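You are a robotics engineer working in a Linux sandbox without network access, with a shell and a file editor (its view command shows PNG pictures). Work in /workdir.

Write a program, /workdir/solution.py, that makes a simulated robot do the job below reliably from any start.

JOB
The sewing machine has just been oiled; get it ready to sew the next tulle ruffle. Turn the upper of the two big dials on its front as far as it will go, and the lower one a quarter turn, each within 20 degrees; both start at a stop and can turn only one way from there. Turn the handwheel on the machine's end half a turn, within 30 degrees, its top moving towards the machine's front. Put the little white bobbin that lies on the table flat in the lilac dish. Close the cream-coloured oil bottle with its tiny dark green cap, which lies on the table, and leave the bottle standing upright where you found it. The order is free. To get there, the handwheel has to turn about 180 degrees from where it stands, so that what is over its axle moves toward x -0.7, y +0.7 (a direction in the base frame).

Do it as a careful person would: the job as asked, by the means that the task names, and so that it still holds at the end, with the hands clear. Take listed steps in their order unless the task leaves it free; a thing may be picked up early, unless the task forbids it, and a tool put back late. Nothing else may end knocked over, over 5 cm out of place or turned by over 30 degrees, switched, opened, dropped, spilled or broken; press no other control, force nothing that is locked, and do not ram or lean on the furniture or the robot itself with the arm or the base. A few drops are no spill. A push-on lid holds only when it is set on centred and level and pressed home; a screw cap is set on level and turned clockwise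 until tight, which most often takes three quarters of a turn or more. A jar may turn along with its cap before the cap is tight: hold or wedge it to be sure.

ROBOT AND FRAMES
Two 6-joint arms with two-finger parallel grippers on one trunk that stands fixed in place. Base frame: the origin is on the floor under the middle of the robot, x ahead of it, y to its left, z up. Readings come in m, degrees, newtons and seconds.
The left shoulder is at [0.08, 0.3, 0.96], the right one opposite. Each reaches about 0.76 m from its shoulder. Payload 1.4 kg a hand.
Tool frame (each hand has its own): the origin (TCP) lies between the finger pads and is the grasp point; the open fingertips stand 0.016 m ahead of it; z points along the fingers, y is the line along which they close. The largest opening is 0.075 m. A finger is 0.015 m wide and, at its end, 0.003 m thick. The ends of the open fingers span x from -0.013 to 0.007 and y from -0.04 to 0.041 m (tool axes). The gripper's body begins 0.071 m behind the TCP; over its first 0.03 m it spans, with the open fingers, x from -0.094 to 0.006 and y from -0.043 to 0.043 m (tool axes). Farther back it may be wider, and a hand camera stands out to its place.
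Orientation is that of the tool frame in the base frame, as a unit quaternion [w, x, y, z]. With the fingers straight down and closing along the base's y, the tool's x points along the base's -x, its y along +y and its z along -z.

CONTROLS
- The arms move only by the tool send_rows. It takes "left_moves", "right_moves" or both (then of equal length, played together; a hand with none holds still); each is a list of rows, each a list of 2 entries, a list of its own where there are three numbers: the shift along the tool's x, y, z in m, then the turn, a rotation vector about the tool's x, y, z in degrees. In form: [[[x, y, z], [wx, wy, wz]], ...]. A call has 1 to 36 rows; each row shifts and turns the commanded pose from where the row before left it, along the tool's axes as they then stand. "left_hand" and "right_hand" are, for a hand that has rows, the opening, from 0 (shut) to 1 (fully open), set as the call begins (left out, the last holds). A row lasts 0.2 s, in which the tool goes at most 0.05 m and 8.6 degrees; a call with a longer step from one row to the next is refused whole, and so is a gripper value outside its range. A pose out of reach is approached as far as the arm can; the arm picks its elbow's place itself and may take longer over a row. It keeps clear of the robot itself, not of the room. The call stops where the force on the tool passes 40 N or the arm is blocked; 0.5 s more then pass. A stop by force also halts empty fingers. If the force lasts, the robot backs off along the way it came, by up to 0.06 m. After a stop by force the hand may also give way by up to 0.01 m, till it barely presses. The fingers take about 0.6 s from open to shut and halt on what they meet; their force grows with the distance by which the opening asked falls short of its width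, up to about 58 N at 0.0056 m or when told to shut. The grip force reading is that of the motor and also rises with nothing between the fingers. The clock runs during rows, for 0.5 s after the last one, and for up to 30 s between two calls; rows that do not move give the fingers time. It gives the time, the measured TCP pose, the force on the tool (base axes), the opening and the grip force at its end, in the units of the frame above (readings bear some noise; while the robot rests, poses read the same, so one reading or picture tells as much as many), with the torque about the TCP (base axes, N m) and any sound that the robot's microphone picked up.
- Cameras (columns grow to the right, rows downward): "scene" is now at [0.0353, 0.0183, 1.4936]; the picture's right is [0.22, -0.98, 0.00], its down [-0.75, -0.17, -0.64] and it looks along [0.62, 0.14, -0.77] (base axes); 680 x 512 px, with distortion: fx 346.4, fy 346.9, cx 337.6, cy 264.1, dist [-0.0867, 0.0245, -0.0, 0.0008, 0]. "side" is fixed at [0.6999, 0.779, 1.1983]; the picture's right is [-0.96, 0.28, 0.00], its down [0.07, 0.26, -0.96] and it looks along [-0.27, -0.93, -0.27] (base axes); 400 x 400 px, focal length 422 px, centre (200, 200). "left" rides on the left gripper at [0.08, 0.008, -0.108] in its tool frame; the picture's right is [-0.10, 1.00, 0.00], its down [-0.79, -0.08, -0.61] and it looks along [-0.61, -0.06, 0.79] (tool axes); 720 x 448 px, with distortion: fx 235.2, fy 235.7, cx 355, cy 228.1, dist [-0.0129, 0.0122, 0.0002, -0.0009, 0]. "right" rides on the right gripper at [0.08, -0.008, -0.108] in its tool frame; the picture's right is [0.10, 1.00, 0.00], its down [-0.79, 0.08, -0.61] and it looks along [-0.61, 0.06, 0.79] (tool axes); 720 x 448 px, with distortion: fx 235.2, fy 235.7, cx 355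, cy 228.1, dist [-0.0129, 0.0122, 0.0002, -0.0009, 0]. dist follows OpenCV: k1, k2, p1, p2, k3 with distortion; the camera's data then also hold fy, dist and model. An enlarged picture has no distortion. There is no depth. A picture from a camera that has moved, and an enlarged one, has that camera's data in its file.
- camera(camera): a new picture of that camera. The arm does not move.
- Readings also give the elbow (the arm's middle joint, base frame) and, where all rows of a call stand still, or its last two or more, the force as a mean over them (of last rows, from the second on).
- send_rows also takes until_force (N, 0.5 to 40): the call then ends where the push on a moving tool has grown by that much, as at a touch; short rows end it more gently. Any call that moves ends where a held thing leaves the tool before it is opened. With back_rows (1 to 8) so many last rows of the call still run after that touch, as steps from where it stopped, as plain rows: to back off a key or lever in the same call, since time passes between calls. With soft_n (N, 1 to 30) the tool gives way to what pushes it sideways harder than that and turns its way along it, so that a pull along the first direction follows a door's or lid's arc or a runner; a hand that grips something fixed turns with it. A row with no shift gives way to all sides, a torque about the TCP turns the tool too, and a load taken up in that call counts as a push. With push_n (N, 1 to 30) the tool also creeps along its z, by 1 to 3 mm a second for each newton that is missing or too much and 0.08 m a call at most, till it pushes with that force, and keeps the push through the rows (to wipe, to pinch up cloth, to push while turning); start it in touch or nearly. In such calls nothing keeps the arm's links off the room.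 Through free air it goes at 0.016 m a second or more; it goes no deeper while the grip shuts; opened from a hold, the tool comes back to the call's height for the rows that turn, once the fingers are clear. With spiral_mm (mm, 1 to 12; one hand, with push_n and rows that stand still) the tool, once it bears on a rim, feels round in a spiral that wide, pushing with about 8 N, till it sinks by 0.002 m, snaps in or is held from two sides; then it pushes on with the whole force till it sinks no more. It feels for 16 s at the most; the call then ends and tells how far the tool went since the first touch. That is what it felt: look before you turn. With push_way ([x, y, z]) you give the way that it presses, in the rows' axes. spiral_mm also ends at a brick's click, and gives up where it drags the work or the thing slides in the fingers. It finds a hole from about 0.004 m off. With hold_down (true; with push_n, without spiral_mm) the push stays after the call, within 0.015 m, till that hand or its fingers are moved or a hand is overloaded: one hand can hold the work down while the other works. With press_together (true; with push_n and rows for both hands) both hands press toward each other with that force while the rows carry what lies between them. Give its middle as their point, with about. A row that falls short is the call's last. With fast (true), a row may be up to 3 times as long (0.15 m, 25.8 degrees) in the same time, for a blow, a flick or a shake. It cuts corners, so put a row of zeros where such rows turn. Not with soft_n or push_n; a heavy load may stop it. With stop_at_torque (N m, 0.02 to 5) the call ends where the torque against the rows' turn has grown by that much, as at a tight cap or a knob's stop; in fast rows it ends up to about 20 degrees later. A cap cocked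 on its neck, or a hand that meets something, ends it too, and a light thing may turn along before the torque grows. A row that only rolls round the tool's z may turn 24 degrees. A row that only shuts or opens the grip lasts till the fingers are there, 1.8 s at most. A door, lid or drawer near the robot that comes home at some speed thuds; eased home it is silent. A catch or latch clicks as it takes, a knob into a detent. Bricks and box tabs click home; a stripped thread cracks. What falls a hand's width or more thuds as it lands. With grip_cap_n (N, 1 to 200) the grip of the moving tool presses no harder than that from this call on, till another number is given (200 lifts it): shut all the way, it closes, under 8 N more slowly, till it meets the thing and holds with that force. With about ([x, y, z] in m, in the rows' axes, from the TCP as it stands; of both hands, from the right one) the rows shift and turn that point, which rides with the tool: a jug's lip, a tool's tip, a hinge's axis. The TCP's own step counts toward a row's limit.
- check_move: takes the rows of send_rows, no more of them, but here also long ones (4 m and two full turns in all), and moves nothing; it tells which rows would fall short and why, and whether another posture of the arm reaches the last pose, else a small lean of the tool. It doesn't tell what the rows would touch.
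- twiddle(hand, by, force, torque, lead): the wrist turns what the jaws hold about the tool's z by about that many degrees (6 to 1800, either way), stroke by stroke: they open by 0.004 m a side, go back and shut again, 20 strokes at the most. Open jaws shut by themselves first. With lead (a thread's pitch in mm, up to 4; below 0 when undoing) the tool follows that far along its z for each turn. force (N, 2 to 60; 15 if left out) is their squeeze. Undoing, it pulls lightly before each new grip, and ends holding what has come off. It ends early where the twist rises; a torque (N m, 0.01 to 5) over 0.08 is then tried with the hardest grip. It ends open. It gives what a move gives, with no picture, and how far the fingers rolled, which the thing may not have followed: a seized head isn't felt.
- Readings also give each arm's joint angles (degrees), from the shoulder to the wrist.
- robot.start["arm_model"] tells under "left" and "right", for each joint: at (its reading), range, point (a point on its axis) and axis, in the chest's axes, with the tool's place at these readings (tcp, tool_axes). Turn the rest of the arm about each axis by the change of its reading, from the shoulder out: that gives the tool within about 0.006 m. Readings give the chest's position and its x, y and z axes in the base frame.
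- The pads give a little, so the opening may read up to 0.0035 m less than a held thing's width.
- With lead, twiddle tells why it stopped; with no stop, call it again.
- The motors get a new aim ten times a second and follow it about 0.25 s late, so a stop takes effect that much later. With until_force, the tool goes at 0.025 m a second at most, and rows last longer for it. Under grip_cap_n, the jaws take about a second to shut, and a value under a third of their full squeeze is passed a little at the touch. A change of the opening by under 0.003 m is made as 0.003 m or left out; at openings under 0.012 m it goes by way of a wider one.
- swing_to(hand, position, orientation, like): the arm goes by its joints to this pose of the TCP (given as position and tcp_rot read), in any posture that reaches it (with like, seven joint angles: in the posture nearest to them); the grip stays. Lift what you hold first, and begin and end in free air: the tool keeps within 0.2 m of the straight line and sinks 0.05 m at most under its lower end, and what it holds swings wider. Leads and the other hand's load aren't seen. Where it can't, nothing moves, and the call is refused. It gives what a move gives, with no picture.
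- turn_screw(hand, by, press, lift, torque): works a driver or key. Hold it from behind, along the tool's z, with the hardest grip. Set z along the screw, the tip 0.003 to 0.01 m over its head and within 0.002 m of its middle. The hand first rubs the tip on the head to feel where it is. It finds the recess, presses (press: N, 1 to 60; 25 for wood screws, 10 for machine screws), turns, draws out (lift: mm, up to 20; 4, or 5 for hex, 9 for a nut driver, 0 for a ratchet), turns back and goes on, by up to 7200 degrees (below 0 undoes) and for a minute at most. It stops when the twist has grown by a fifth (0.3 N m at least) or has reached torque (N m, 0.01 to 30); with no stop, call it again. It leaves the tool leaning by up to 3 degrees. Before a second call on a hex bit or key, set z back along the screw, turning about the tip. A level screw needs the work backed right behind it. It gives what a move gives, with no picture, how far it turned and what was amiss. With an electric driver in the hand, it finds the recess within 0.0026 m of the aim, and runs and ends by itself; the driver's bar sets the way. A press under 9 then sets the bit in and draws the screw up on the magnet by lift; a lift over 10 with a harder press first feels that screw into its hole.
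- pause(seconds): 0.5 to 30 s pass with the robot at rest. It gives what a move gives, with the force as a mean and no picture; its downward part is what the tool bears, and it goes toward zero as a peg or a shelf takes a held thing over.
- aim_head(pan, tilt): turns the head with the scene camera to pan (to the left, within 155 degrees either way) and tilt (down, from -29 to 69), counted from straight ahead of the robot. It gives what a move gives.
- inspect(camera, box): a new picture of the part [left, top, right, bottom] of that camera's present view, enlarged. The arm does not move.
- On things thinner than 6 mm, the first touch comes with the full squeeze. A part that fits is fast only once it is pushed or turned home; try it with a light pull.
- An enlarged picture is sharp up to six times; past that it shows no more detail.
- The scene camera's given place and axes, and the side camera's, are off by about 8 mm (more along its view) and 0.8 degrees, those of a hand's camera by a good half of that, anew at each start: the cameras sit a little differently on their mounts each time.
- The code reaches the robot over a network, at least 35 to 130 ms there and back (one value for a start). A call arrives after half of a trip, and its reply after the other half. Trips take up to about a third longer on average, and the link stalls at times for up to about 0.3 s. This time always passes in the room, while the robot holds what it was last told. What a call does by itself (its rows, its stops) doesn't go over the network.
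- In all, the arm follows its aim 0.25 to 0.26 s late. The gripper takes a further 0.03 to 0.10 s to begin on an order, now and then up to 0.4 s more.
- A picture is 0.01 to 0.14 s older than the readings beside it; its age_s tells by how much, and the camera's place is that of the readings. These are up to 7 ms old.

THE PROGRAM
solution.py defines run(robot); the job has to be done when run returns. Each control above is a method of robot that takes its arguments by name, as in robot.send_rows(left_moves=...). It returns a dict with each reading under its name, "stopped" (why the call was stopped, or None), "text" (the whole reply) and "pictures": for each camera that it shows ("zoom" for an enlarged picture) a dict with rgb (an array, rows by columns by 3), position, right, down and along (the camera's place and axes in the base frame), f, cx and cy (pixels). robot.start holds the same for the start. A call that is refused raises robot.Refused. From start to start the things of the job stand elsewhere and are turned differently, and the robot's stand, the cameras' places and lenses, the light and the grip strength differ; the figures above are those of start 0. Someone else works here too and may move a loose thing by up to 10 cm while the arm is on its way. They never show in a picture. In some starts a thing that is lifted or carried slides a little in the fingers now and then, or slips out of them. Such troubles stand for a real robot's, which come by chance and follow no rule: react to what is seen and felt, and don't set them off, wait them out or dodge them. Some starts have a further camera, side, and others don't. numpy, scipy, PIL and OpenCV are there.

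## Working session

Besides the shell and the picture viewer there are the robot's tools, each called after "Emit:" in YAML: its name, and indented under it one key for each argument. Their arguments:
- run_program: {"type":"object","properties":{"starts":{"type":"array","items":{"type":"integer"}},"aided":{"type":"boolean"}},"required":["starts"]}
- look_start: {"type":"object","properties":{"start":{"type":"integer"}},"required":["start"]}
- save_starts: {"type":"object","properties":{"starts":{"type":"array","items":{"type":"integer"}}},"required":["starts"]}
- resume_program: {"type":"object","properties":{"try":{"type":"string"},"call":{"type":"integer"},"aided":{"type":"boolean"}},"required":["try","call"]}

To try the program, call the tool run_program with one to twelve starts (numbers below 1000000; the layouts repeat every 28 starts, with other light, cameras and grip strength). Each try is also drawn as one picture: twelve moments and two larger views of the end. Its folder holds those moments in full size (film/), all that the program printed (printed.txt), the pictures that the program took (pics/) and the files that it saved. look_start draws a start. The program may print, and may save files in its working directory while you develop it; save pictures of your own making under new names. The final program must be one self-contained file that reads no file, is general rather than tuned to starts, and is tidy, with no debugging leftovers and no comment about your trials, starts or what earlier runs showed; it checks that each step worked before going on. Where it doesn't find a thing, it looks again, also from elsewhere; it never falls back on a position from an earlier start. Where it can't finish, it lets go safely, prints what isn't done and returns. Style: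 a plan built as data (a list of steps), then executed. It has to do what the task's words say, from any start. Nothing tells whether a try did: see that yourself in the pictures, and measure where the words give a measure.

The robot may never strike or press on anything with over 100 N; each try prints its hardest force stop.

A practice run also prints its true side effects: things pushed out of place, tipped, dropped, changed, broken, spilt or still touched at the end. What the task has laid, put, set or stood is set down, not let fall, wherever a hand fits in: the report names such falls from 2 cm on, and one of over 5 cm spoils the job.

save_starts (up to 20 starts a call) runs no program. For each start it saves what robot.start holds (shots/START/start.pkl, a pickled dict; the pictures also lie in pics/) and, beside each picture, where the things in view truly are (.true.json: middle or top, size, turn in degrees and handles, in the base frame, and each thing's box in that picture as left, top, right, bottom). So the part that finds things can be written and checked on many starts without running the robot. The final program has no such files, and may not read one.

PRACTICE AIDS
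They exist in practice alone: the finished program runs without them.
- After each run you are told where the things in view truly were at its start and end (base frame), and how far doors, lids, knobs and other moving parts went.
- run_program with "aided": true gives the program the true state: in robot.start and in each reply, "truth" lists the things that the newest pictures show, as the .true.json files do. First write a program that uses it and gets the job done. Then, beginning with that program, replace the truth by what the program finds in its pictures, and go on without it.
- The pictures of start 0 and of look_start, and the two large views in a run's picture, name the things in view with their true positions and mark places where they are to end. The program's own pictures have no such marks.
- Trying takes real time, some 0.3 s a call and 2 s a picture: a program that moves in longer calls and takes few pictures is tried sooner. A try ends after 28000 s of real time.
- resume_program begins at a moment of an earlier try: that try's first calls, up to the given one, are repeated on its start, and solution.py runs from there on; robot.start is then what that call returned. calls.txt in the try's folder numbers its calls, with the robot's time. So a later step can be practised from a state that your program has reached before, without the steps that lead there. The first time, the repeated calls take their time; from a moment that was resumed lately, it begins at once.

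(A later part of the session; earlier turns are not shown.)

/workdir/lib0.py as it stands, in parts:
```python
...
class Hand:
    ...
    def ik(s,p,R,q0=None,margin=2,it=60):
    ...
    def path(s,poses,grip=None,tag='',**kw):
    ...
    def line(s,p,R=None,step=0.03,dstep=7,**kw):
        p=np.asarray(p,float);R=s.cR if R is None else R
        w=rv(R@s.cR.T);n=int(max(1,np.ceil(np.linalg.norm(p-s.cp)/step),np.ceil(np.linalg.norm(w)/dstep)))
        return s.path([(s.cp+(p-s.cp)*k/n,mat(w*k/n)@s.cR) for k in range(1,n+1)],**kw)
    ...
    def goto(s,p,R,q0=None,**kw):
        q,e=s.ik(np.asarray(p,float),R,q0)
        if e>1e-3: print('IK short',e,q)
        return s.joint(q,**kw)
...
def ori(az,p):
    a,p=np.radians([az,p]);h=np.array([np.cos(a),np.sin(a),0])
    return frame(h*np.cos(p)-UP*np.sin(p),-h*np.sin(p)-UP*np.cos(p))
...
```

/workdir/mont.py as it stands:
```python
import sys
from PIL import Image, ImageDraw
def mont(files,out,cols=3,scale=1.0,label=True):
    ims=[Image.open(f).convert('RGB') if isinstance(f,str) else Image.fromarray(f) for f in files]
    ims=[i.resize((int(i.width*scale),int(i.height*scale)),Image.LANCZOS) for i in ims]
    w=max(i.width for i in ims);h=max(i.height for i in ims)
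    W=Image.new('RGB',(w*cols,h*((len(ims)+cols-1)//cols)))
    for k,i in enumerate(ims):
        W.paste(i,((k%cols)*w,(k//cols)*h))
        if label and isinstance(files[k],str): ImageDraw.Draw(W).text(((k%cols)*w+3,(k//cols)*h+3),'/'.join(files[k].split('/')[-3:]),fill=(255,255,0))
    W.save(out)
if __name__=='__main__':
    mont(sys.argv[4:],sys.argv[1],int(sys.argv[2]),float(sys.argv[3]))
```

```bash
cd /workdir; cut -c1-140 runs/005_start0/printed.txt | head -90; ls runs/005_start0/pics/*.png | tr '\n' ' '; python3 mont.py /tmp/m.png 3 0.9 $(ls runs/005_start0/pics/*zoom.png)
```

```text
 right t 3.3 p [ 0.4209 -0.2977  1.0999] err mm [ 0.9  2.3 -0.1] deg [-0.2  0.5  0.4] q [  0.4 -34.4 145.4 -20.5  90.   -0.2] F [4.8, -1.3, 
 left t 6.7 p [0.4207 0.2997 1.1015] err mm [ 0.7 -0.3  1.5] deg [0.2 0.2 0.1] q [  0.2 -34.6 145.4 -20.5  90.3  -0.2] F [3.5, 1.6, 3.3] T [
 left t 11.4 p [0.7131 0.1644 0.9725] err mm [-0.7  4.2  1.5] deg [-0.2  0.2  0.7] q [  2.8  51.3  67.2 -15.4  49.2  -8.3] F [-10.8, 1.2, -1
   settle [ 0.8 -4.2 -1.5] [ 0.2 -0.2 -0.7]
 left t 12.2 p [0.7142 0.1593 0.9733] err mm [-0.5  3.3  3.8] deg [-0.2 -0.1  0.6] q [  3.2  52.   65.7 -14.5  48.8  -9. ] F [-11.3, 0.5, 0.
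   settle [-0.3  0.9 -2.3] [-0.   0.3  0.2]
 left t 13.0 p [0.7145 0.1594 0.9729] err mm [0.1 2.4 5.7] deg [-0.1 -0.4  0.3] q [  3.2  52.   65.8 -14.7  48.8  -9. ] F [-8.2, 0.1, 1.0] T
   settle [-0.6  0.8 -1.9] [-0.1  0.4  0.3]
 left t 13.8 p [0.7145 0.1592 0.9724] err mm [0.6 1.4 7.1] deg [-0.  -0.6  0.1] q [  3.2  52.   65.7 -14.5  48.9  -9. ] F [-6.2, 0.0, 0.1] T
   settle [-0.6  1.  -1.4] [-0.1  0.2  0.1]
 left t 14.6 p [0.7144 0.1595 0.9723] err mm [1.1 0.7 8.4] deg [ 0.  -0.8 -0. ] q [  3.2  52.   65.8 -14.6  48.9  -9. ] F [-1.3, 0.9, 1.5] T
   settle [-0.5  0.7 -1.3] [-0.1  0.2  0.1]
 left t 15.3 p [0.7131 0.1595 0.9695] err mm [ 0.2 -0.   6.9] deg [ 0.2 -0.6 -0.1] q [  3.2  52.   66.3 -14.6  48.9  -9. ] F [5.6, -0.2, 0.1
 left t 16.9 p [0.7338 0.1396 0.8968] err mm [0.1 2.  6.8] deg [-0.3 -0.3 -0. ] q [  5.5  64.2  55.6 -11.2  52.  -11.8] F [-14.9, 0.8, 1.6] 
   settle [-0.1 -2.  -6.8] [0.3 0.3 0. ]
 left t 17.6 p [0.7332 0.1378 0.8893] err mm [-0.5  2.2  6.1] deg [-0.3 -0.1  0.1] q [  5.7  65.   55.5 -11.3  52.3 -11.8] F [-6.2, 1.2, 1.5
   settle [ 0.5 -0.2  0.7] [ 0.1 -0.1 -0.2]
 left t 18.4 p [0.7334 0.1378 0.8895] err mm [-0.8  2.4  5.6] deg [-0.4 -0.1  0.1] q [  5.7  65.   55.4 -11.3  52.3 -11.8] F [-8.3, 1.5, 2.2
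   settle [ 0.3 -0.2  0.5] [ 0.1 -0.1  0. ]
   settle [ 0.3 -0.2  2.5] [ 0.1 -0.1  0. ]
 left t 19.4 p [0.7342 0.1378 0.8912] err mm [-0.4  2.6  4.8] deg [-0.5 -0.1  0.2] q [  5.7  65.1  55.  -11.1  52.3 -11.8] F [-15.3, 1.9, 1.
   settle [-0.5 -0.2  0.8] [ 0.1  0.  -0.1]
 left t 20.2 p [0.7344 0.1376 0.8923] err mm [0.3 2.6 5.1] deg [-0.6 -0.3  0.2] q [  5.7  65.   55.  -11.1  52.3 -11.8] F [1.3, 0.4, 0.9] T 
   settle [-0.7 -0.  -0.3] [ 0.1  0.2 -0.1]
 left t 21.0 p [0.7344 0.1377 0.8916] err mm [0.9 2.7 4.7] deg [-0.7 -0.4  0.3] q [  5.7  65.   55.  -11.   52.3 -11.9] F [-2.4, 0.6, 0.7] T
   settle [-0.7 -0.1  0.4] [ 0.1  0.1 -0. ]
 left t 21.8 p [0.7339 0.1378 0.891 ] err mm [1.1 2.9 3.7] deg [-0.8 -0.4  0.3] q [  5.7  64.9  55.2 -11.   52.3 -11.9] F [3.3, 0.8, 0.9] T 
   settle [-0.2 -0.2  1. ] [ 0.1  0.  -0.1]
 left t 22.5 p [0.7322 0.1371 0.8893] err mm [-0.5  2.5  1. ] deg [-0.   0.4 -0. ] q [  5.8  65.   54.6  -9.3  52.3 -12.8] F [4.5, 0.0, -0.8
   settle [1.5 0.5 2.7] [-0.7 -0.7  0.4]
 left t 23.3 p [0.7337 0.1371 0.89  ] err mm [-0.5  2.  -1. ] deg [ 0.1  0.1 -0. ] q [  5.8  64.9  55.6 -11.6  52.6 -12.2] F [5.7, -0.3, 0.2
   settle [0.  0.5 2. ] [-0.2  0.3 -0. ]
 left t 24.1 p [0.7331 0.1374 0.8886] err mm [-1.1  1.8 -4.4] deg [0.  0.4 0.1] q [  5.8  65.   55.4 -11.1  52.5 -11.8] F [-4.2, 0.9, -1.2] 
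   settle [0.6 0.2 3.4] [ 0.1 -0.3 -0.1]
 left t 24.9 p [0.7335 0.1372 0.8899] err mm [-1.4  1.4 -6.5] deg [0.1 0.8 0.2] q [  5.8  65.   55.1 -10.7  52.5 -11.8] F [-5.2, 0.7, -0.4] 
   settle [0.2 0.4 0.1] [-0.  -0.4 -0.1]
   settle [2.2 0.4 0.1] [-0.  -0.4 -0.1]
 left t 25.6 p [0.7362 0.1373 0.8965] err mm [-0.9  1.1  0. ] deg [0.  0.2 0.2] q [  5.7  65.1  54.1 -10.6  52.2 -11.9] F [-5.6, 0.7, 0.1] T
   settle [-0.5  0.3 -6.5] [0.  0.6 0.1]
 left t 26.4 p [0.7362 0.1368 0.8962] err mm [-0.5  0.3  6.2] deg [-0.1 -0.3  0.2] q [  5.8  65.1  54.  -10.6  52.3 -11.9] F [-5.8, 0.6, 3.1
   settle [-0.5  0.8 -6.2] [ 0.1  0.5 -0. ]
 left t 27.2 p [0.7361 0.1377 0.8918] err mm [-0.1  0.4  8. ] deg [-0.1 -0.5  0.2] q [  5.7  65.6  53.9 -10.6  52.2 -11.9] F [-2.5, -0.2, 0.
   settle [-0.4 -0.1 -1.8] [0.1 0.2 0. ]
 left t 28.0 p [0.7359 0.1381 0.8881] err mm [0.  0.9 6.1] deg [-0.1 -0.4  0.2] q [  5.7  65.9  53.9 -10.6  52.2 -11.9] F [-6.1, 1.3, 0.9] T
   settle [-0.2 -0.5  1.9] [-0.  -0.1 -0.1]
 left t 28.8 p [0.7359 0.1371 0.8886] err mm [0.2 0.4 4.7] deg [-0.1 -0.2  0.1] q [  5.7  65.9  53.9 -10.6  52.3 -11.9] F [-4.7, 0.4, 1.0] T
   settle [-0.2  0.5  1.4] [-0.  -0.2  0.1]
 left t 29.5 p [0.7359 0.1374 0.8886] err mm [0.3 0.2 3.3] deg [-0.1  0.   0. ] q [  5.7  65.9  53.9 -10.6  52.3 -11.9] F [-3.6, 0.5, 0.6] T
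   settle [-0.2  0.2  1.4] [-0.  -0.2  0.1]
 left t 30.4 p [0.736  0.1375 0.8889] err mm [0.6 0.1 2.2] deg [-0.1  0.1  0.1] q [  5.7  65.8  53.9 -10.7  52.3 -11.9] F [-0.9, 0.3, 0.5] T
   settle [-0.3  0.1  1.1] [ 0.  -0.1 -0. ]
 left t 31.1 p [0.7357 0.1374 0.8887] err mm [ 0.6 -0.1  0.9] deg [-0.2  0.1  0. ] q [  5.7  65.8  54.1 -10.8  52.3 -11.9] F [4.2, -0.8, 0.5
   settle [-2.   0.2  1.3] [ 0.1 -0.1  0. ]
 left t 31.9 p [0.7335 0.1375 0.8837] err mm [ 0.3 -0.2 -5.4] deg [-0.2  0.7  0.1] q [  5.7  65.7  54.9 -11.   52.3 -11.9] F [5.3, -1.8, -1.
   settle [0.2 0.1 6.3] [-0.  -0.6 -0.1]
 left t 32.7 p [0.7334 0.138  0.8837] err mm [ -0.    0.2 -11.7] deg [-0.2  1.1  0.1] q [  5.7  65.6  55.4 -11.5  52.3 -11.9] F [7.9, 0.3, -
   settle [ 0.3 -0.4  6.3] [-0.  -0.4  0. ]
 left t 33.5 p [0.7328 0.1378 0.8901] err mm [ -1.    0.5 -11.6] deg [-0.3  1.  -0. ] q [  5.7  64.7  55.9 -11.6  52.2 -11.9] F [10.9, -1.4,
   settle [ 0.9 -0.2 -0.1] [0.1 0.1 0.1]
 left t 34.2 p [0.7322 0.1377 0.8878] err mm [ -2.5   0.6 -13.8] deg [ 0.1  1.3 -0.2] q [  5.7  64.8  55.7 -10.9  52.3 -12.4] F [-3.3, -0.5,
   settle [ 1.5 -0.1  2.2] [-0.4 -0.3  0.2]
 left t 35.0 p [0.7335 0.1376 0.8912] err mm [ -2.8   0.6 -12.6] deg [ 0.1  1.4 -0.2] q [  5.7  64.9  55.2 -10.9  52.3 -12.1] F [-2.9, 0.2, 
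   settle [ 0.2 -0.  -1.2] [-0. -0.  0.]
 left t 35.8 p [0.7339 0.1376 0.8918] err mm [ -2.6   0.6 -10.8] deg [ 0.2  1.3 -0.2] q [  5.7  64.9  55.1 -10.9  52.3 -12.1] F [-3.8, 0.6, 
   settle [-0.2 -0.  -1.8] [-0.1  0.1 -0. ]
 left t 36.6 p [0.7343 0.1382 0.8923] err mm [-2.1  1.2 -8.5] deg [ 0.3  1.  -0.2] q [  5.7  64.8  55.2 -11.1  52.3 -12.1] F [3.3, 0.0, 0.0]
   settle [-0.6 -0.6 -2.3] [-0.1  0.3  0. ]
 left t 37.5 p [0.7349 0.1364 0.8945] err mm [-0.9 -0.  -4. ] deg [0.1 0.5 0. ] q [  5.8  64.8  55.2 -11.6  52.5 -11.6] F [11.5, -0.8, -1.3]
   settle [-1.2  3.2 -4.5] [ 0.2  0.5 -0.3]
 left t 38.3 p [0.7351 0.1388 0.8934] err mm [ 0.4 -0.8 -0.6] deg [-0.2  0.1  0.3] q [  5.6  64.8  55.4 -11.8  52.4 -11.6] F [4.6, -0.5, -0.
   settle [-1.4  0.8 -3.4] [ 0.3  0.4 -0.3]
 left t 39.3 p [0.7331 0.1391 0.8903] err mm [-0.2 -1.3 -0.3] deg [-0.   0.1  0.1] q [  5.6  64.8  55.4 -11.   52.  -12.3] F [3.8, -0.6, -0.
   settle [ 0.6  0.5 -0.3] [-0.2  0.   0.2]
 left t 40.1 p [0.7332 0.1394 0.89  ] err mm [-0.7 -1.5 -0.3] deg [ 0.2  0.1 -0.1] q [  5.5  64.9  55.4 -11.   52.  -12.2] F [0.0, -0.5, 0.5
   settle [0.5 0.2 0. ] [-0.2  0.   0.2]
   settle [ 0.5 -1.8  0. ] [-0.2  0.   0.2]
 left t 40.9 p [0.7333 0.1387 0.8903] err mm [-1.2 -0.4  0. ] deg [-0.1  0.2 -0.1] q [  5.6  64.9  55.4 -11.3  52.1 -11.7] F [-1.3, -0.1, 1.
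   settle [ 0.4 -1.1 -0.3] [ 0.3 -0.2  0. ]
 left t 41.6 p [0.7333 0.1378 0.8907] err mm [-1.6 -0.2  0.7] deg [-0.1  0.4 -0.4] q [  5.7  65.   55.1 -10.7  52.1 -12.1] F [-14.9, 0.9, 1.
   settle [ 0.4 -0.2 -0.7] [ 0.  -0.2  0.3]
 left t 42.4 p [0.7354 0.1375 0.8941] err mm [ 0.  -0.3  4.8] deg [-0.2 -0.5 -0.4] q [  5.7  64.9  55.1 -11.7  52.3 -12. ] F [-2.0, 0.0, 2.7
   settle [-1.7  0.1 -4.1] [ 0.   0.8 -0. ]
 left t 43.3 p [0.7335 0.1386 0.889 ] err mm [-0.2  0.7  3.8] deg [-0.1 -0.2 -0.1] q [  5.7  64.9  55.5 -11.1  52.5 -11.9] F [-13.4, 0.0, 1.
   settle [ 0.2 -1.   1. ] [-0.1 -0.3 -0.2]
 left t 44.2 p [0.7337 0.1371 0.8902] err mm [-0.3  0.2  4. ] deg [-0.1 -0.3 -0. ] q [  5.8  64.9  55.5 -11.4  52.5 -11.9] F [-8.1, 2.3, 1.4
   settle [ 0.   0.5 -0.2] [-0.   0.1 -0.1]
 left t 45.6 p [0.6867 0.1857 0.9962] err mm [ 2.5 -1.4 -3.8] deg [-0.1  0.1  0.3] q [  1.   43.9  69.7  -3.3  48.1 -13.8] F [3.3, -0.8, -1.
IK short 0.010178842801233396 [ 11.9537  64.5091   4.6693  77.4492  49.5233 -45.237 ]
 left t 47.4 p [0.5932 0.101  1.0131] err mm [ 1.3 -0.4 -2.2] deg [-0.5  0.4  0. ] q [ 11.8  56.5  21.9  68.3  49.1 -44.9] F [7.7, -1.9, 0.8
 left t 50.7 p [0.4213 0.2975 1.1023] err mm [ 1.3 -2.5  2.3] deg [ 0.3  0.2 -0.5] q [  0.4 -34.4 145.2 -20.6  89.8  -0.3] F [1.3, -0.3, 3.7
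runs/005_start0/pics/000_left.png runs/005_start0/pics/000_right.png runs/005_start0/pics/000_scene.png runs/005_start0/pics/000_side.png runs/005_start0/pics/002_right.png runs/005_start0/pics/003_zoom.png runs/005_start0/pics/006_left.png runs/005_start0/pics/007_zoom.png runs/005_start0/pics/009_scene.png runs/005_start0/pics/010_zoom.png runs/005_start0/pics/011_side.png runs/005_start0/pics/012_zoom.png runs/005_start0/pics/020_left.png runs/005_start0/pics/021_zoom.png runs/005_start0/pics/022_zoom.png runs/005_start0/pics/023_zoom.png runs/005_start0/pics/027_left.png runs/005_start0/pics/028_zoom.png runs/005_start0/pics/029_zoom.png runs/005_start0/pics/070_left.png runs/005_start0/pics/071_zoom.png runs/005_start0/pics/075_right.png runs/005_start0/pics/080_right.png runs/005_start0/pics/081_zoom.png runs/005_start0/pics/082_zoom.png runs/005_start0/pics/085_right.png runs/005_start0/pics/088_right.png runs/005_start0/pics/089_scene.png runs/005_start0/pics/090_zoom.png 
```

View /tmp/m.png

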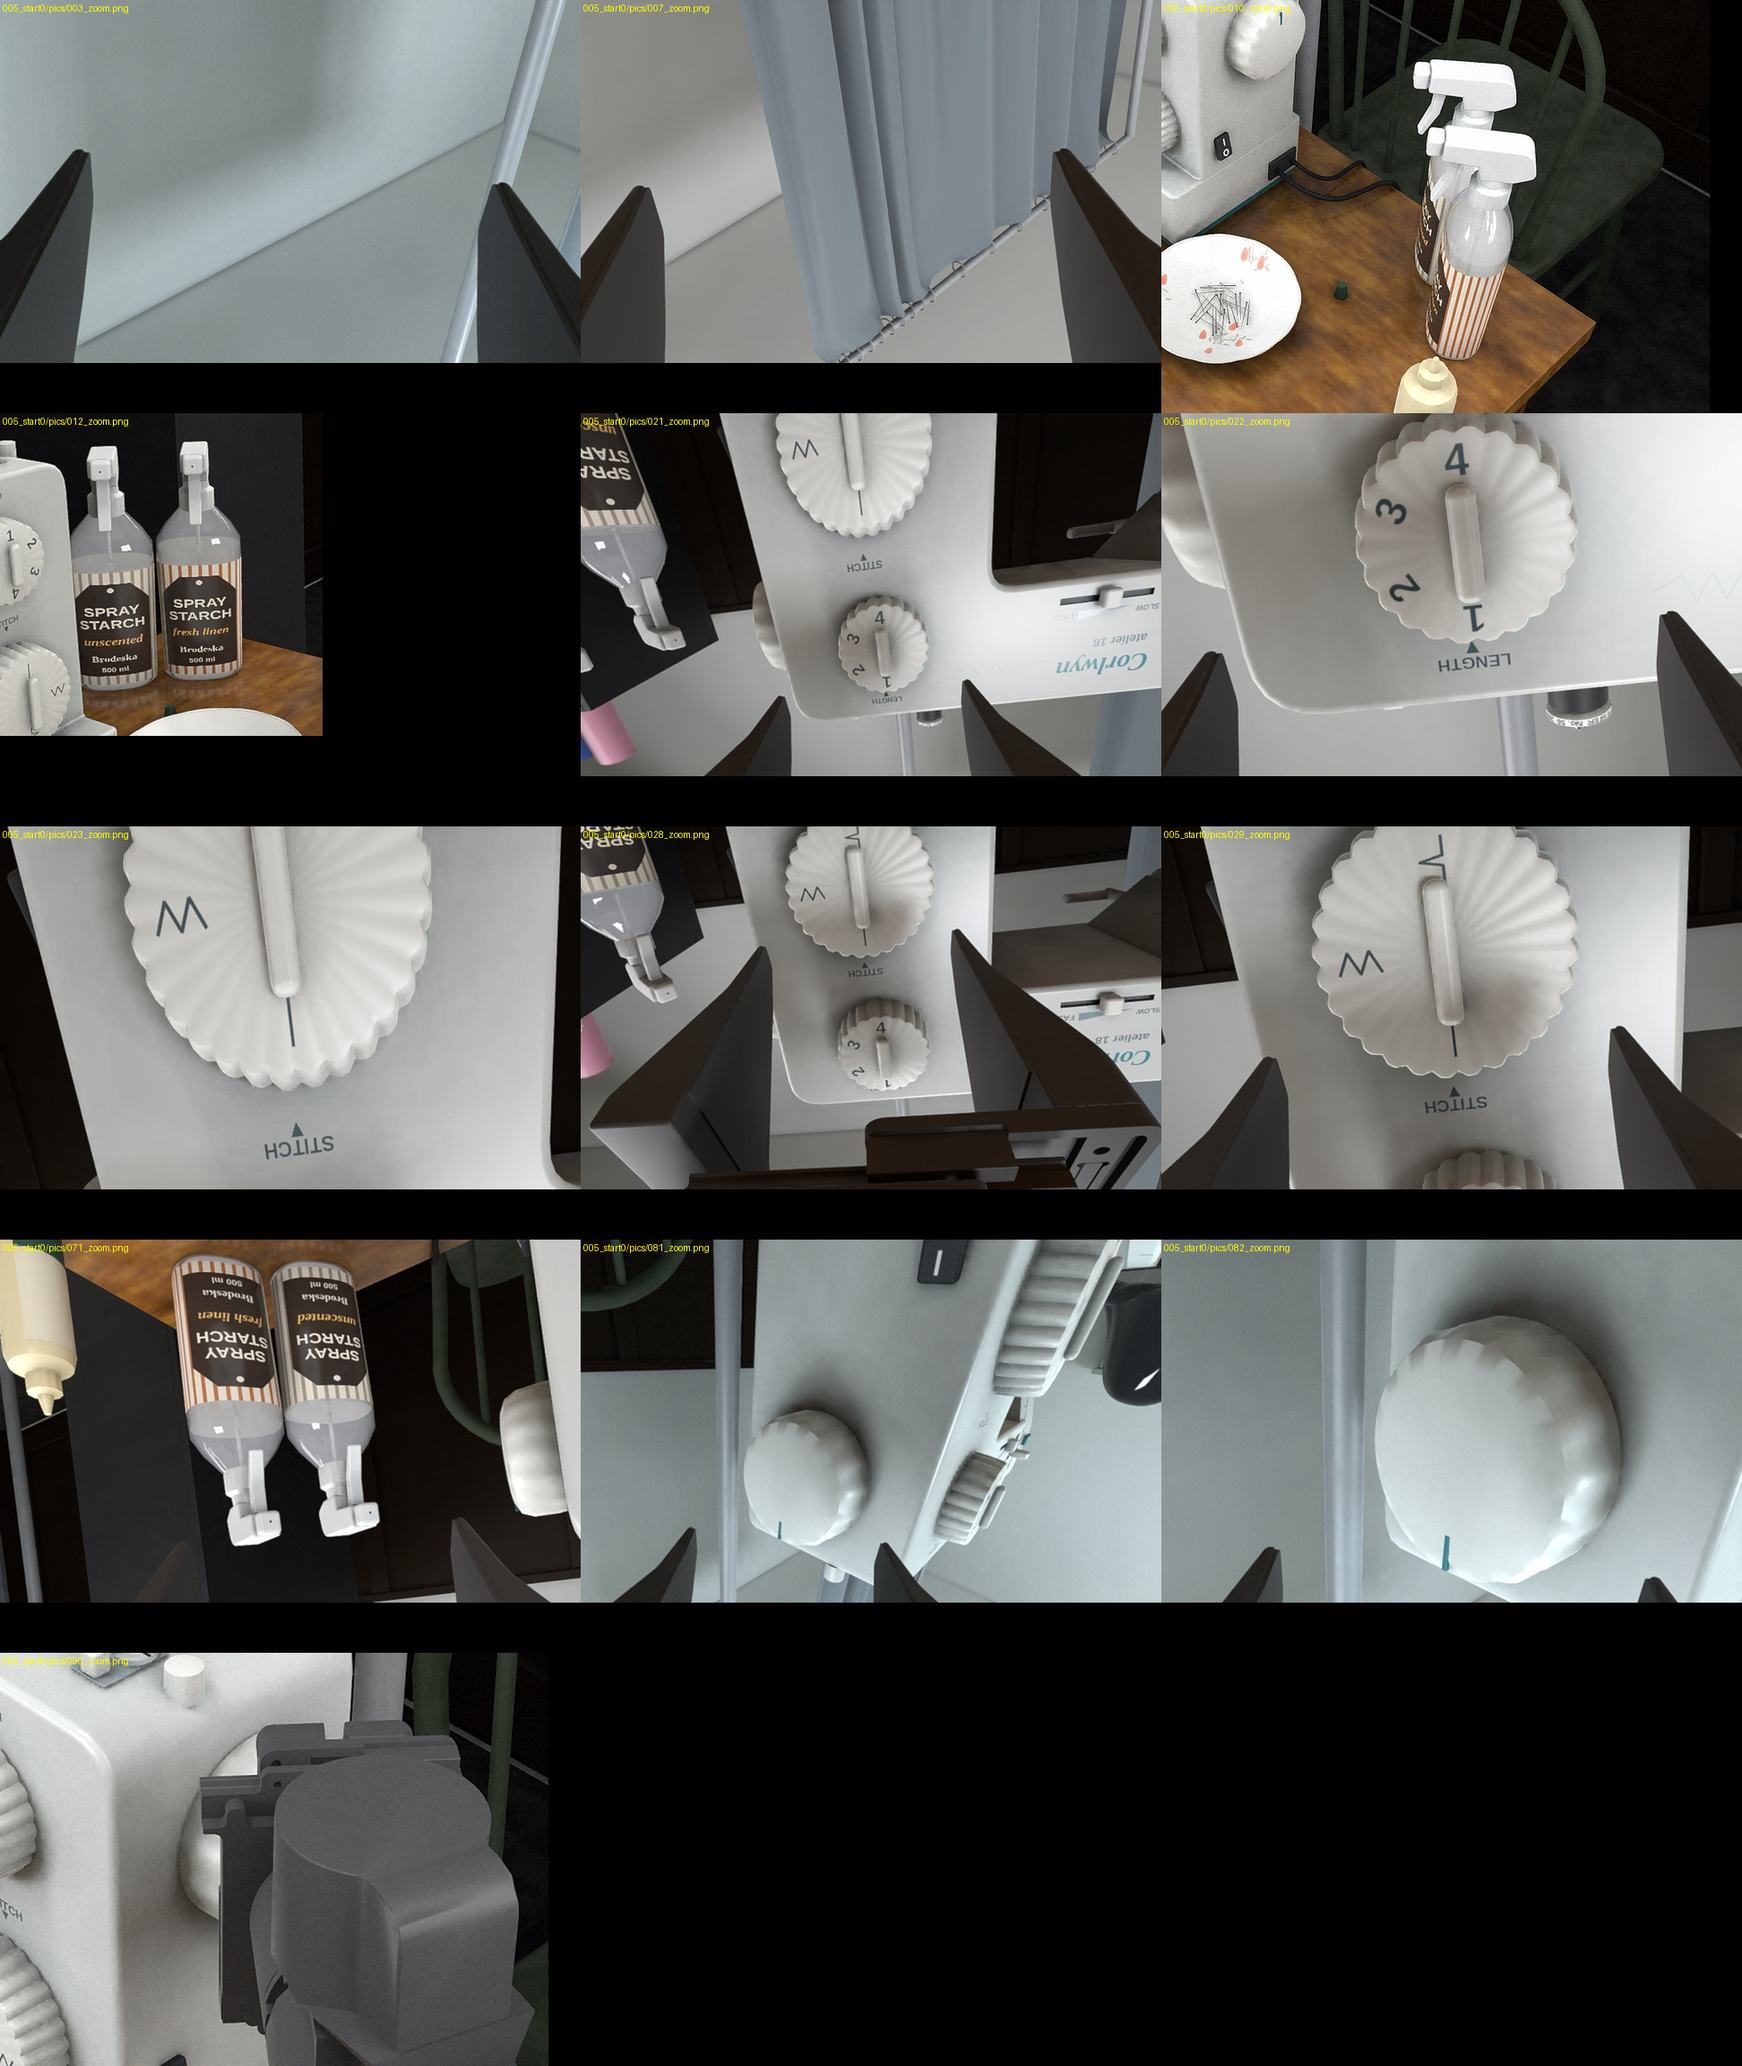

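```bash
cd /workdir; cat > e3.py <<'E'
def run(robot):
    H=Hand(robot,'right');H.show=lambda tag='':None
    def log(tag):
        q,_=H.ik(H.cp,H.cR)
        print('%-6s'%tag,'cmd',((H.cp-p)*1000).round(1),'meas',((H.p-p)*1000).round(1),'dq',(H.q-q).round(1),'q',H.q,'F',H.r['right_wrist_force'])
    p=np.array([0.45,-0.05,0.95]);R=ori(20,48)
    H.goto([0.4,-0.25,1.0],ori(0,60))
    H.goto(p,R);log('arr')
    for i in range(4): H.line(H.cp);log('zero')
    for i in range(2): H.r=robot.pause(seconds=2);log('pause')
    for ax,nm in (([0,0,1],'z'),([0,1,0],'y')):
        for sg,n in ((1,10),(-1,20),(1,10)):
            for i in range(n): H.line(H.cp+np.array(ax)*sg*0.001);log(nm)
    for i in range(5):
        H.line(p+[0,0,.02]);H.line(p,step=0.005);log('rep')
    for i in range(5):
        H.line(p+[0,0,.02]);H.line(p+[0.001*i,0,0],step=0.005);log('repx')
    for i in range(5):
        H.line(p+[0,0.001*i,.02]);H.line(p+[0,0.001*i,0],step=0.005);log('repy')
    for i in range(4):
        d=[np.array([np.cos(k*2.2),np.sin(k*2.2),np.cos(k*1.3)*.6])*0.008*(1-k/12) for k in range(13)]
        H.path([(p+x,R) for x in d]);log('dither')
E
cat lib0.py e3.py > solution.py
```

```text
(no output)
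```

Emit:
run_program:
  starts: [0]
  aided: true

```text
start 0: the program ran to its end; ended at 122 s after 122 calls; force stops 0; side effects: none; picture: runs/006_start0/film.png
truly, at the start (base frame, m): stitch length dial middle [0.772, 0.103, 0.971], turned to 0.0 degrees (shut 0.0, open 180.0); stitch pattern dial middle [0.77, 0.101, 0.873], turned to 0.0 degrees (shut 0.0, open 180.0); handwheel middle [0.769, -0.012, 0.964], turned to 0.0 degrees (shut 0.0, open 360.0); wound bobbin middle [0.441, 0.151, 0.756], turned -2.0 degrees; lilac dish top [0.396, 0.071, 0.754], turned -142.0 degrees; machine oil bottle middle [0.493, -0.135, 0.818], turned 40.0 degrees; starch spray bottle middle [0.627, -0.172, 0.865], turned 173.0 degrees; lilac dish middle [0.396, 0.071, 0.761], turned -142.0 degrees; starch spray trigger middle [0.63, -0.15, 0.94], turned to -0.0 degrees (shut 0.0, open 22.0); gathered tulle ruffle middle [0.681, 0.338, 0.78], its own corners [[0.586, 0.308, 0.751], [0.715, 0.427, 0.786], [0.722, 0.435, 0.812], [0.605, 0.328, 0.816]], 44% lying open; starch spray bottle middle [0.709, -0.169, 0.865], turned 177.0 degrees; starch spray trigger middle [0.71, -0.148, 0.94], turned to -0.0 degrees (shut 0.0, open 22.0); sewing machine plug middle [0.272, 0.06, 0.668], turned -45.0 degrees; oil bottle cap middle [0.665, -0.085, 0.757], turned -135.0 degrees; flowered saucer middle [0.639, 0.029, 0.764], turned -135.0 degrees; power switch middle [0.746, 0.027, 0.861], turned to 14.0 degrees (shut -14.0, open 14.0)
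truly, at the end (base frame, m): stitch length dial middle [0.772, 0.103, 0.971], turned to 0.0 degrees (shut 0.0, open 180.0); stitch pattern dial middle [0.77, 0.101, 0.873], turned to 0.0 degrees (shut 0.0, open 180.0); handwheel middle [0.769, -0.012, 0.964], turned to 0.0 degrees (shut 0.0, open 360.0); wound bobbin middle [0.441, 0.151, 0.756], turned -2.0 degrees; lilac dish top [0.396, 0.071, 0.754], turned -142.0 degrees; machine oil bottle middle [0.493, -0.135, 0.818], turned 40.0 degrees; starch spray trigger middle [0.63, -0.15, 0.94], turned to -0.0 degrees (shut 0.0, open 22.0); lilac dish middle [0.396, 0.071, 0.761], turned -142.0 degrees; starch spray bottle middle [0.627, -0.172, 0.865], turned 173.0 degrees; flowered saucer middle [0.639, 0.029, 0.764], turned -135.0 degrees; starch spray trigger middle [0.71, -0.148, 0.94], turned to -0.0 degrees (shut 0.0, open 22.0); oil bottle cap middle [0.665, -0.085, 0.757], turned -135.0 degrees; starch spray bottle middle [0.709, -0.169, 0.865], turned 177.0 degrees; gathered tulle ruffle middle [0.681, 0.338, 0.78], its own corners [[0.586, 0.308, 0.751], [0.715, 0.427, 0.786], [0.722, 0.435, 0.812], [0.605, 0.328, 0.816]], 44% lying open; power switch middle [0.746, 0.027, 0.861], turned to 14.0 degrees (shut -14.0, open 14.0); sewing machine plug middle [0.272, 0.06, 0.668], turned -45.0 degrees
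truly, parts that move: stitch length dial turns from 0 (shut) to 180 (open) degrees: 0 at the start, 0 to 0 on the way, 0 at the end; stitch pattern dial turns from 0 (shut) to 180 (open) degrees: 0 at the start, 0 to 0 on the way, 0 at the end; handwheel turns from 0 (shut) to 360 (open) degrees: 0 at the start, 0 to 0 on the way, 0 at the end; starch spray trigger turns from 0 (shut) to 22 (open) degrees: -0 at the start, -0 to -0 on the way, -0 at the end; starch spray trigger turns from 0 (shut) to 22 (open) degrees: -0 at the start, -0 to -0 on the way, -0 at the end; power switch turns from -14 (shut) to 14 (open) degrees: 14 at the start, 14 to 14 on the way, 14 at the end; bobbin winder slides from 0 (shut) to 8 (open) mm: 0 at the start, 0 to 0 on the way, 0 at the end
0.1 5.3] dq [-0.1 -0.3 -0.8  0.5 -0.3 -0.2] q [35.1 15.6 99.7 23.2 99.8 11.2] F [0.8, -0.5, 1.4]
rep    cmd [0. 0. 0.] meas [ 0.7 -0.1  4.5] dq [-0.1 -0.3 -0.6  0.5 -0.3 -0.2] q [35.1 15.6 99.9 23.2 99.8 11.2] F [3.2, 2.7, 2.9]
rep    cmd [0. 0. 0.] meas [ 0.5 -0.2  3.7] dq [-0.1 -0.3 -0.5  0.5 -0.2 -0.2] q [ 35.1  15.6 100.   23.2  99.9  11.2] F [0.7, 0.3, 2.0]
rep    cmd [0. 0. 0.] meas [ 1.3 -0.1  4.7] dq [-0.2 -0.3 -0.6  0.4 -0.3 -0.2] q [35.  15.6 99.9 23.1 99.8 11.2] F [-1.3, -0.8, 1.1]
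rep    cmd [0. 0. 0.] meas [0.5 0.5 4.4] dq [-0.1 -0.3 -0.6  0.5 -0.2 -0.2] q [35.1 15.6 99.9 23.2 99.9 11.2] F [-0.5, -0.7, 0.9]
repx   cmd [0. 0. 0.] meas [1.1 0.4 4.8] dq [-0.1 -0.2 -0.7  0.5 -0.2 -0.2] q [35.1 15.7 99.8 23.2 99.9 11.2] F [1.6, 0.5, 2.0]
repx   cmd [1. 0. 0.] meas [2.2 0.3 5.8] dq [-0.1 -0.3 -0.7  0.4 -0.2 -0.1] q [35.  15.7 99.6 23.1 99.9 11.2] F [2.3, 2.2, 2.3]
repx   cmd [2. 0. 0.] meas [2.5 1.  6.2] dq [ 0.1 -0.4 -0.6  0.6 -0.1 -0.1] q [35.1 15.8 99.4 23.3 99.9 11.2] F [0.1, -0.5, 2.4]
repx   cmd [3. 0. 0.] meas [2.9 0.9 6.4] dq [ 0.1 -0.6 -0.5  0.6 -0.  -0. ] q [35.  15.8 99.3 23.4 99.9 11.2] F [0.2, 1.1, 1.8]
repx   cmd [4. 0. 0.] meas [3.9 0.9 6.3] dq [ 0.  -0.5 -0.6  0.6  0.   0. ] q [34.9 16.1 99.  23.4 99.9 11.2] F [-0.5, -0.5, 1.7]
repy   cmd [0. 0. 0.] meas [ 0.1 -0.2 -0.2] dq [-0.1  0.1 -0.3  0.3 -0.2 -0.2] q [ 35.1  16.  100.2  23.   99.9  11.2] F [2.5, 1.1, 2.5]
repy   cmd [0. 1. 0.] meas [0.3 0.5 1.1] dq [-0.1 -0.  -0.3  0.4 -0.3 -0.2] q [ 35.2  16.  100.   23.1  99.9  11.3] F [0.9, -0.5, 1.5]
repy   cmd [0. 2. 0.] meas [0.8 1.3 2.9] dq [-0.1 -0.1 -0.4  0.4 -0.3 -0.3] q [ 35.3  16.   99.7  23.2 100.   11.3] F [2.1, 2.1, 2.4]
repy   cmd [0. 3. 0.] meas [1.  2.8 3.7] dq [-0.2 -0.3 -0.4  0.4 -0.3 -0.3] q [ 35.4  16.   99.6  23.2 100.   11.4] F [0.8, 0.9, 1.8]
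repy   cmd [0. 4. 0.] meas [0.7 3.2 3.2] dq [-0.2 -0.3 -0.2  0.2 -0.3 -0.3] q [ 35.5  16.1  99.6  23.1 100.1  11.5] F [1.2, -0.7, 0.8]
dither cmd [0. 0. 0.] meas [-0.4 -0.2 -4.6] dq [ 0.   0.4  0.2 -0.3 -0.1 -0.1] q [ 35.2  16.3 100.7  22.4 100.   11.3] F [0.3, 0.0, -0.2]
dither cmd [0. 0. 0.] meas [-0.6 -0.2 -4.6] dq [ 0.   0.4  0.2 -0.2 -0.1 -0.1] q [ 35.2  16.3 100.7  22.5 100.   11.3] F [1.0, -0.2, -0.4]
dither cmd [0. 0. 0.] meas [-0.7 -0.7 -5.1] dq [ 0.   0.4  0.3 -0.2 -0.1 -0.1] q [ 35.2  16.3 100.8  22.5 100.   11.3] F [0.9, 1.5, 0.2]
dither cmd [0. 0. 0.] meas [-0.9  0.1 -4.2] dq [ 0.1  0.4  0.2 -0.2 -0.1 -0.1] q [ 35.3  16.3 100.7  22.5 100.   11.3] F [-1.6, -1.5, -0.2]
```

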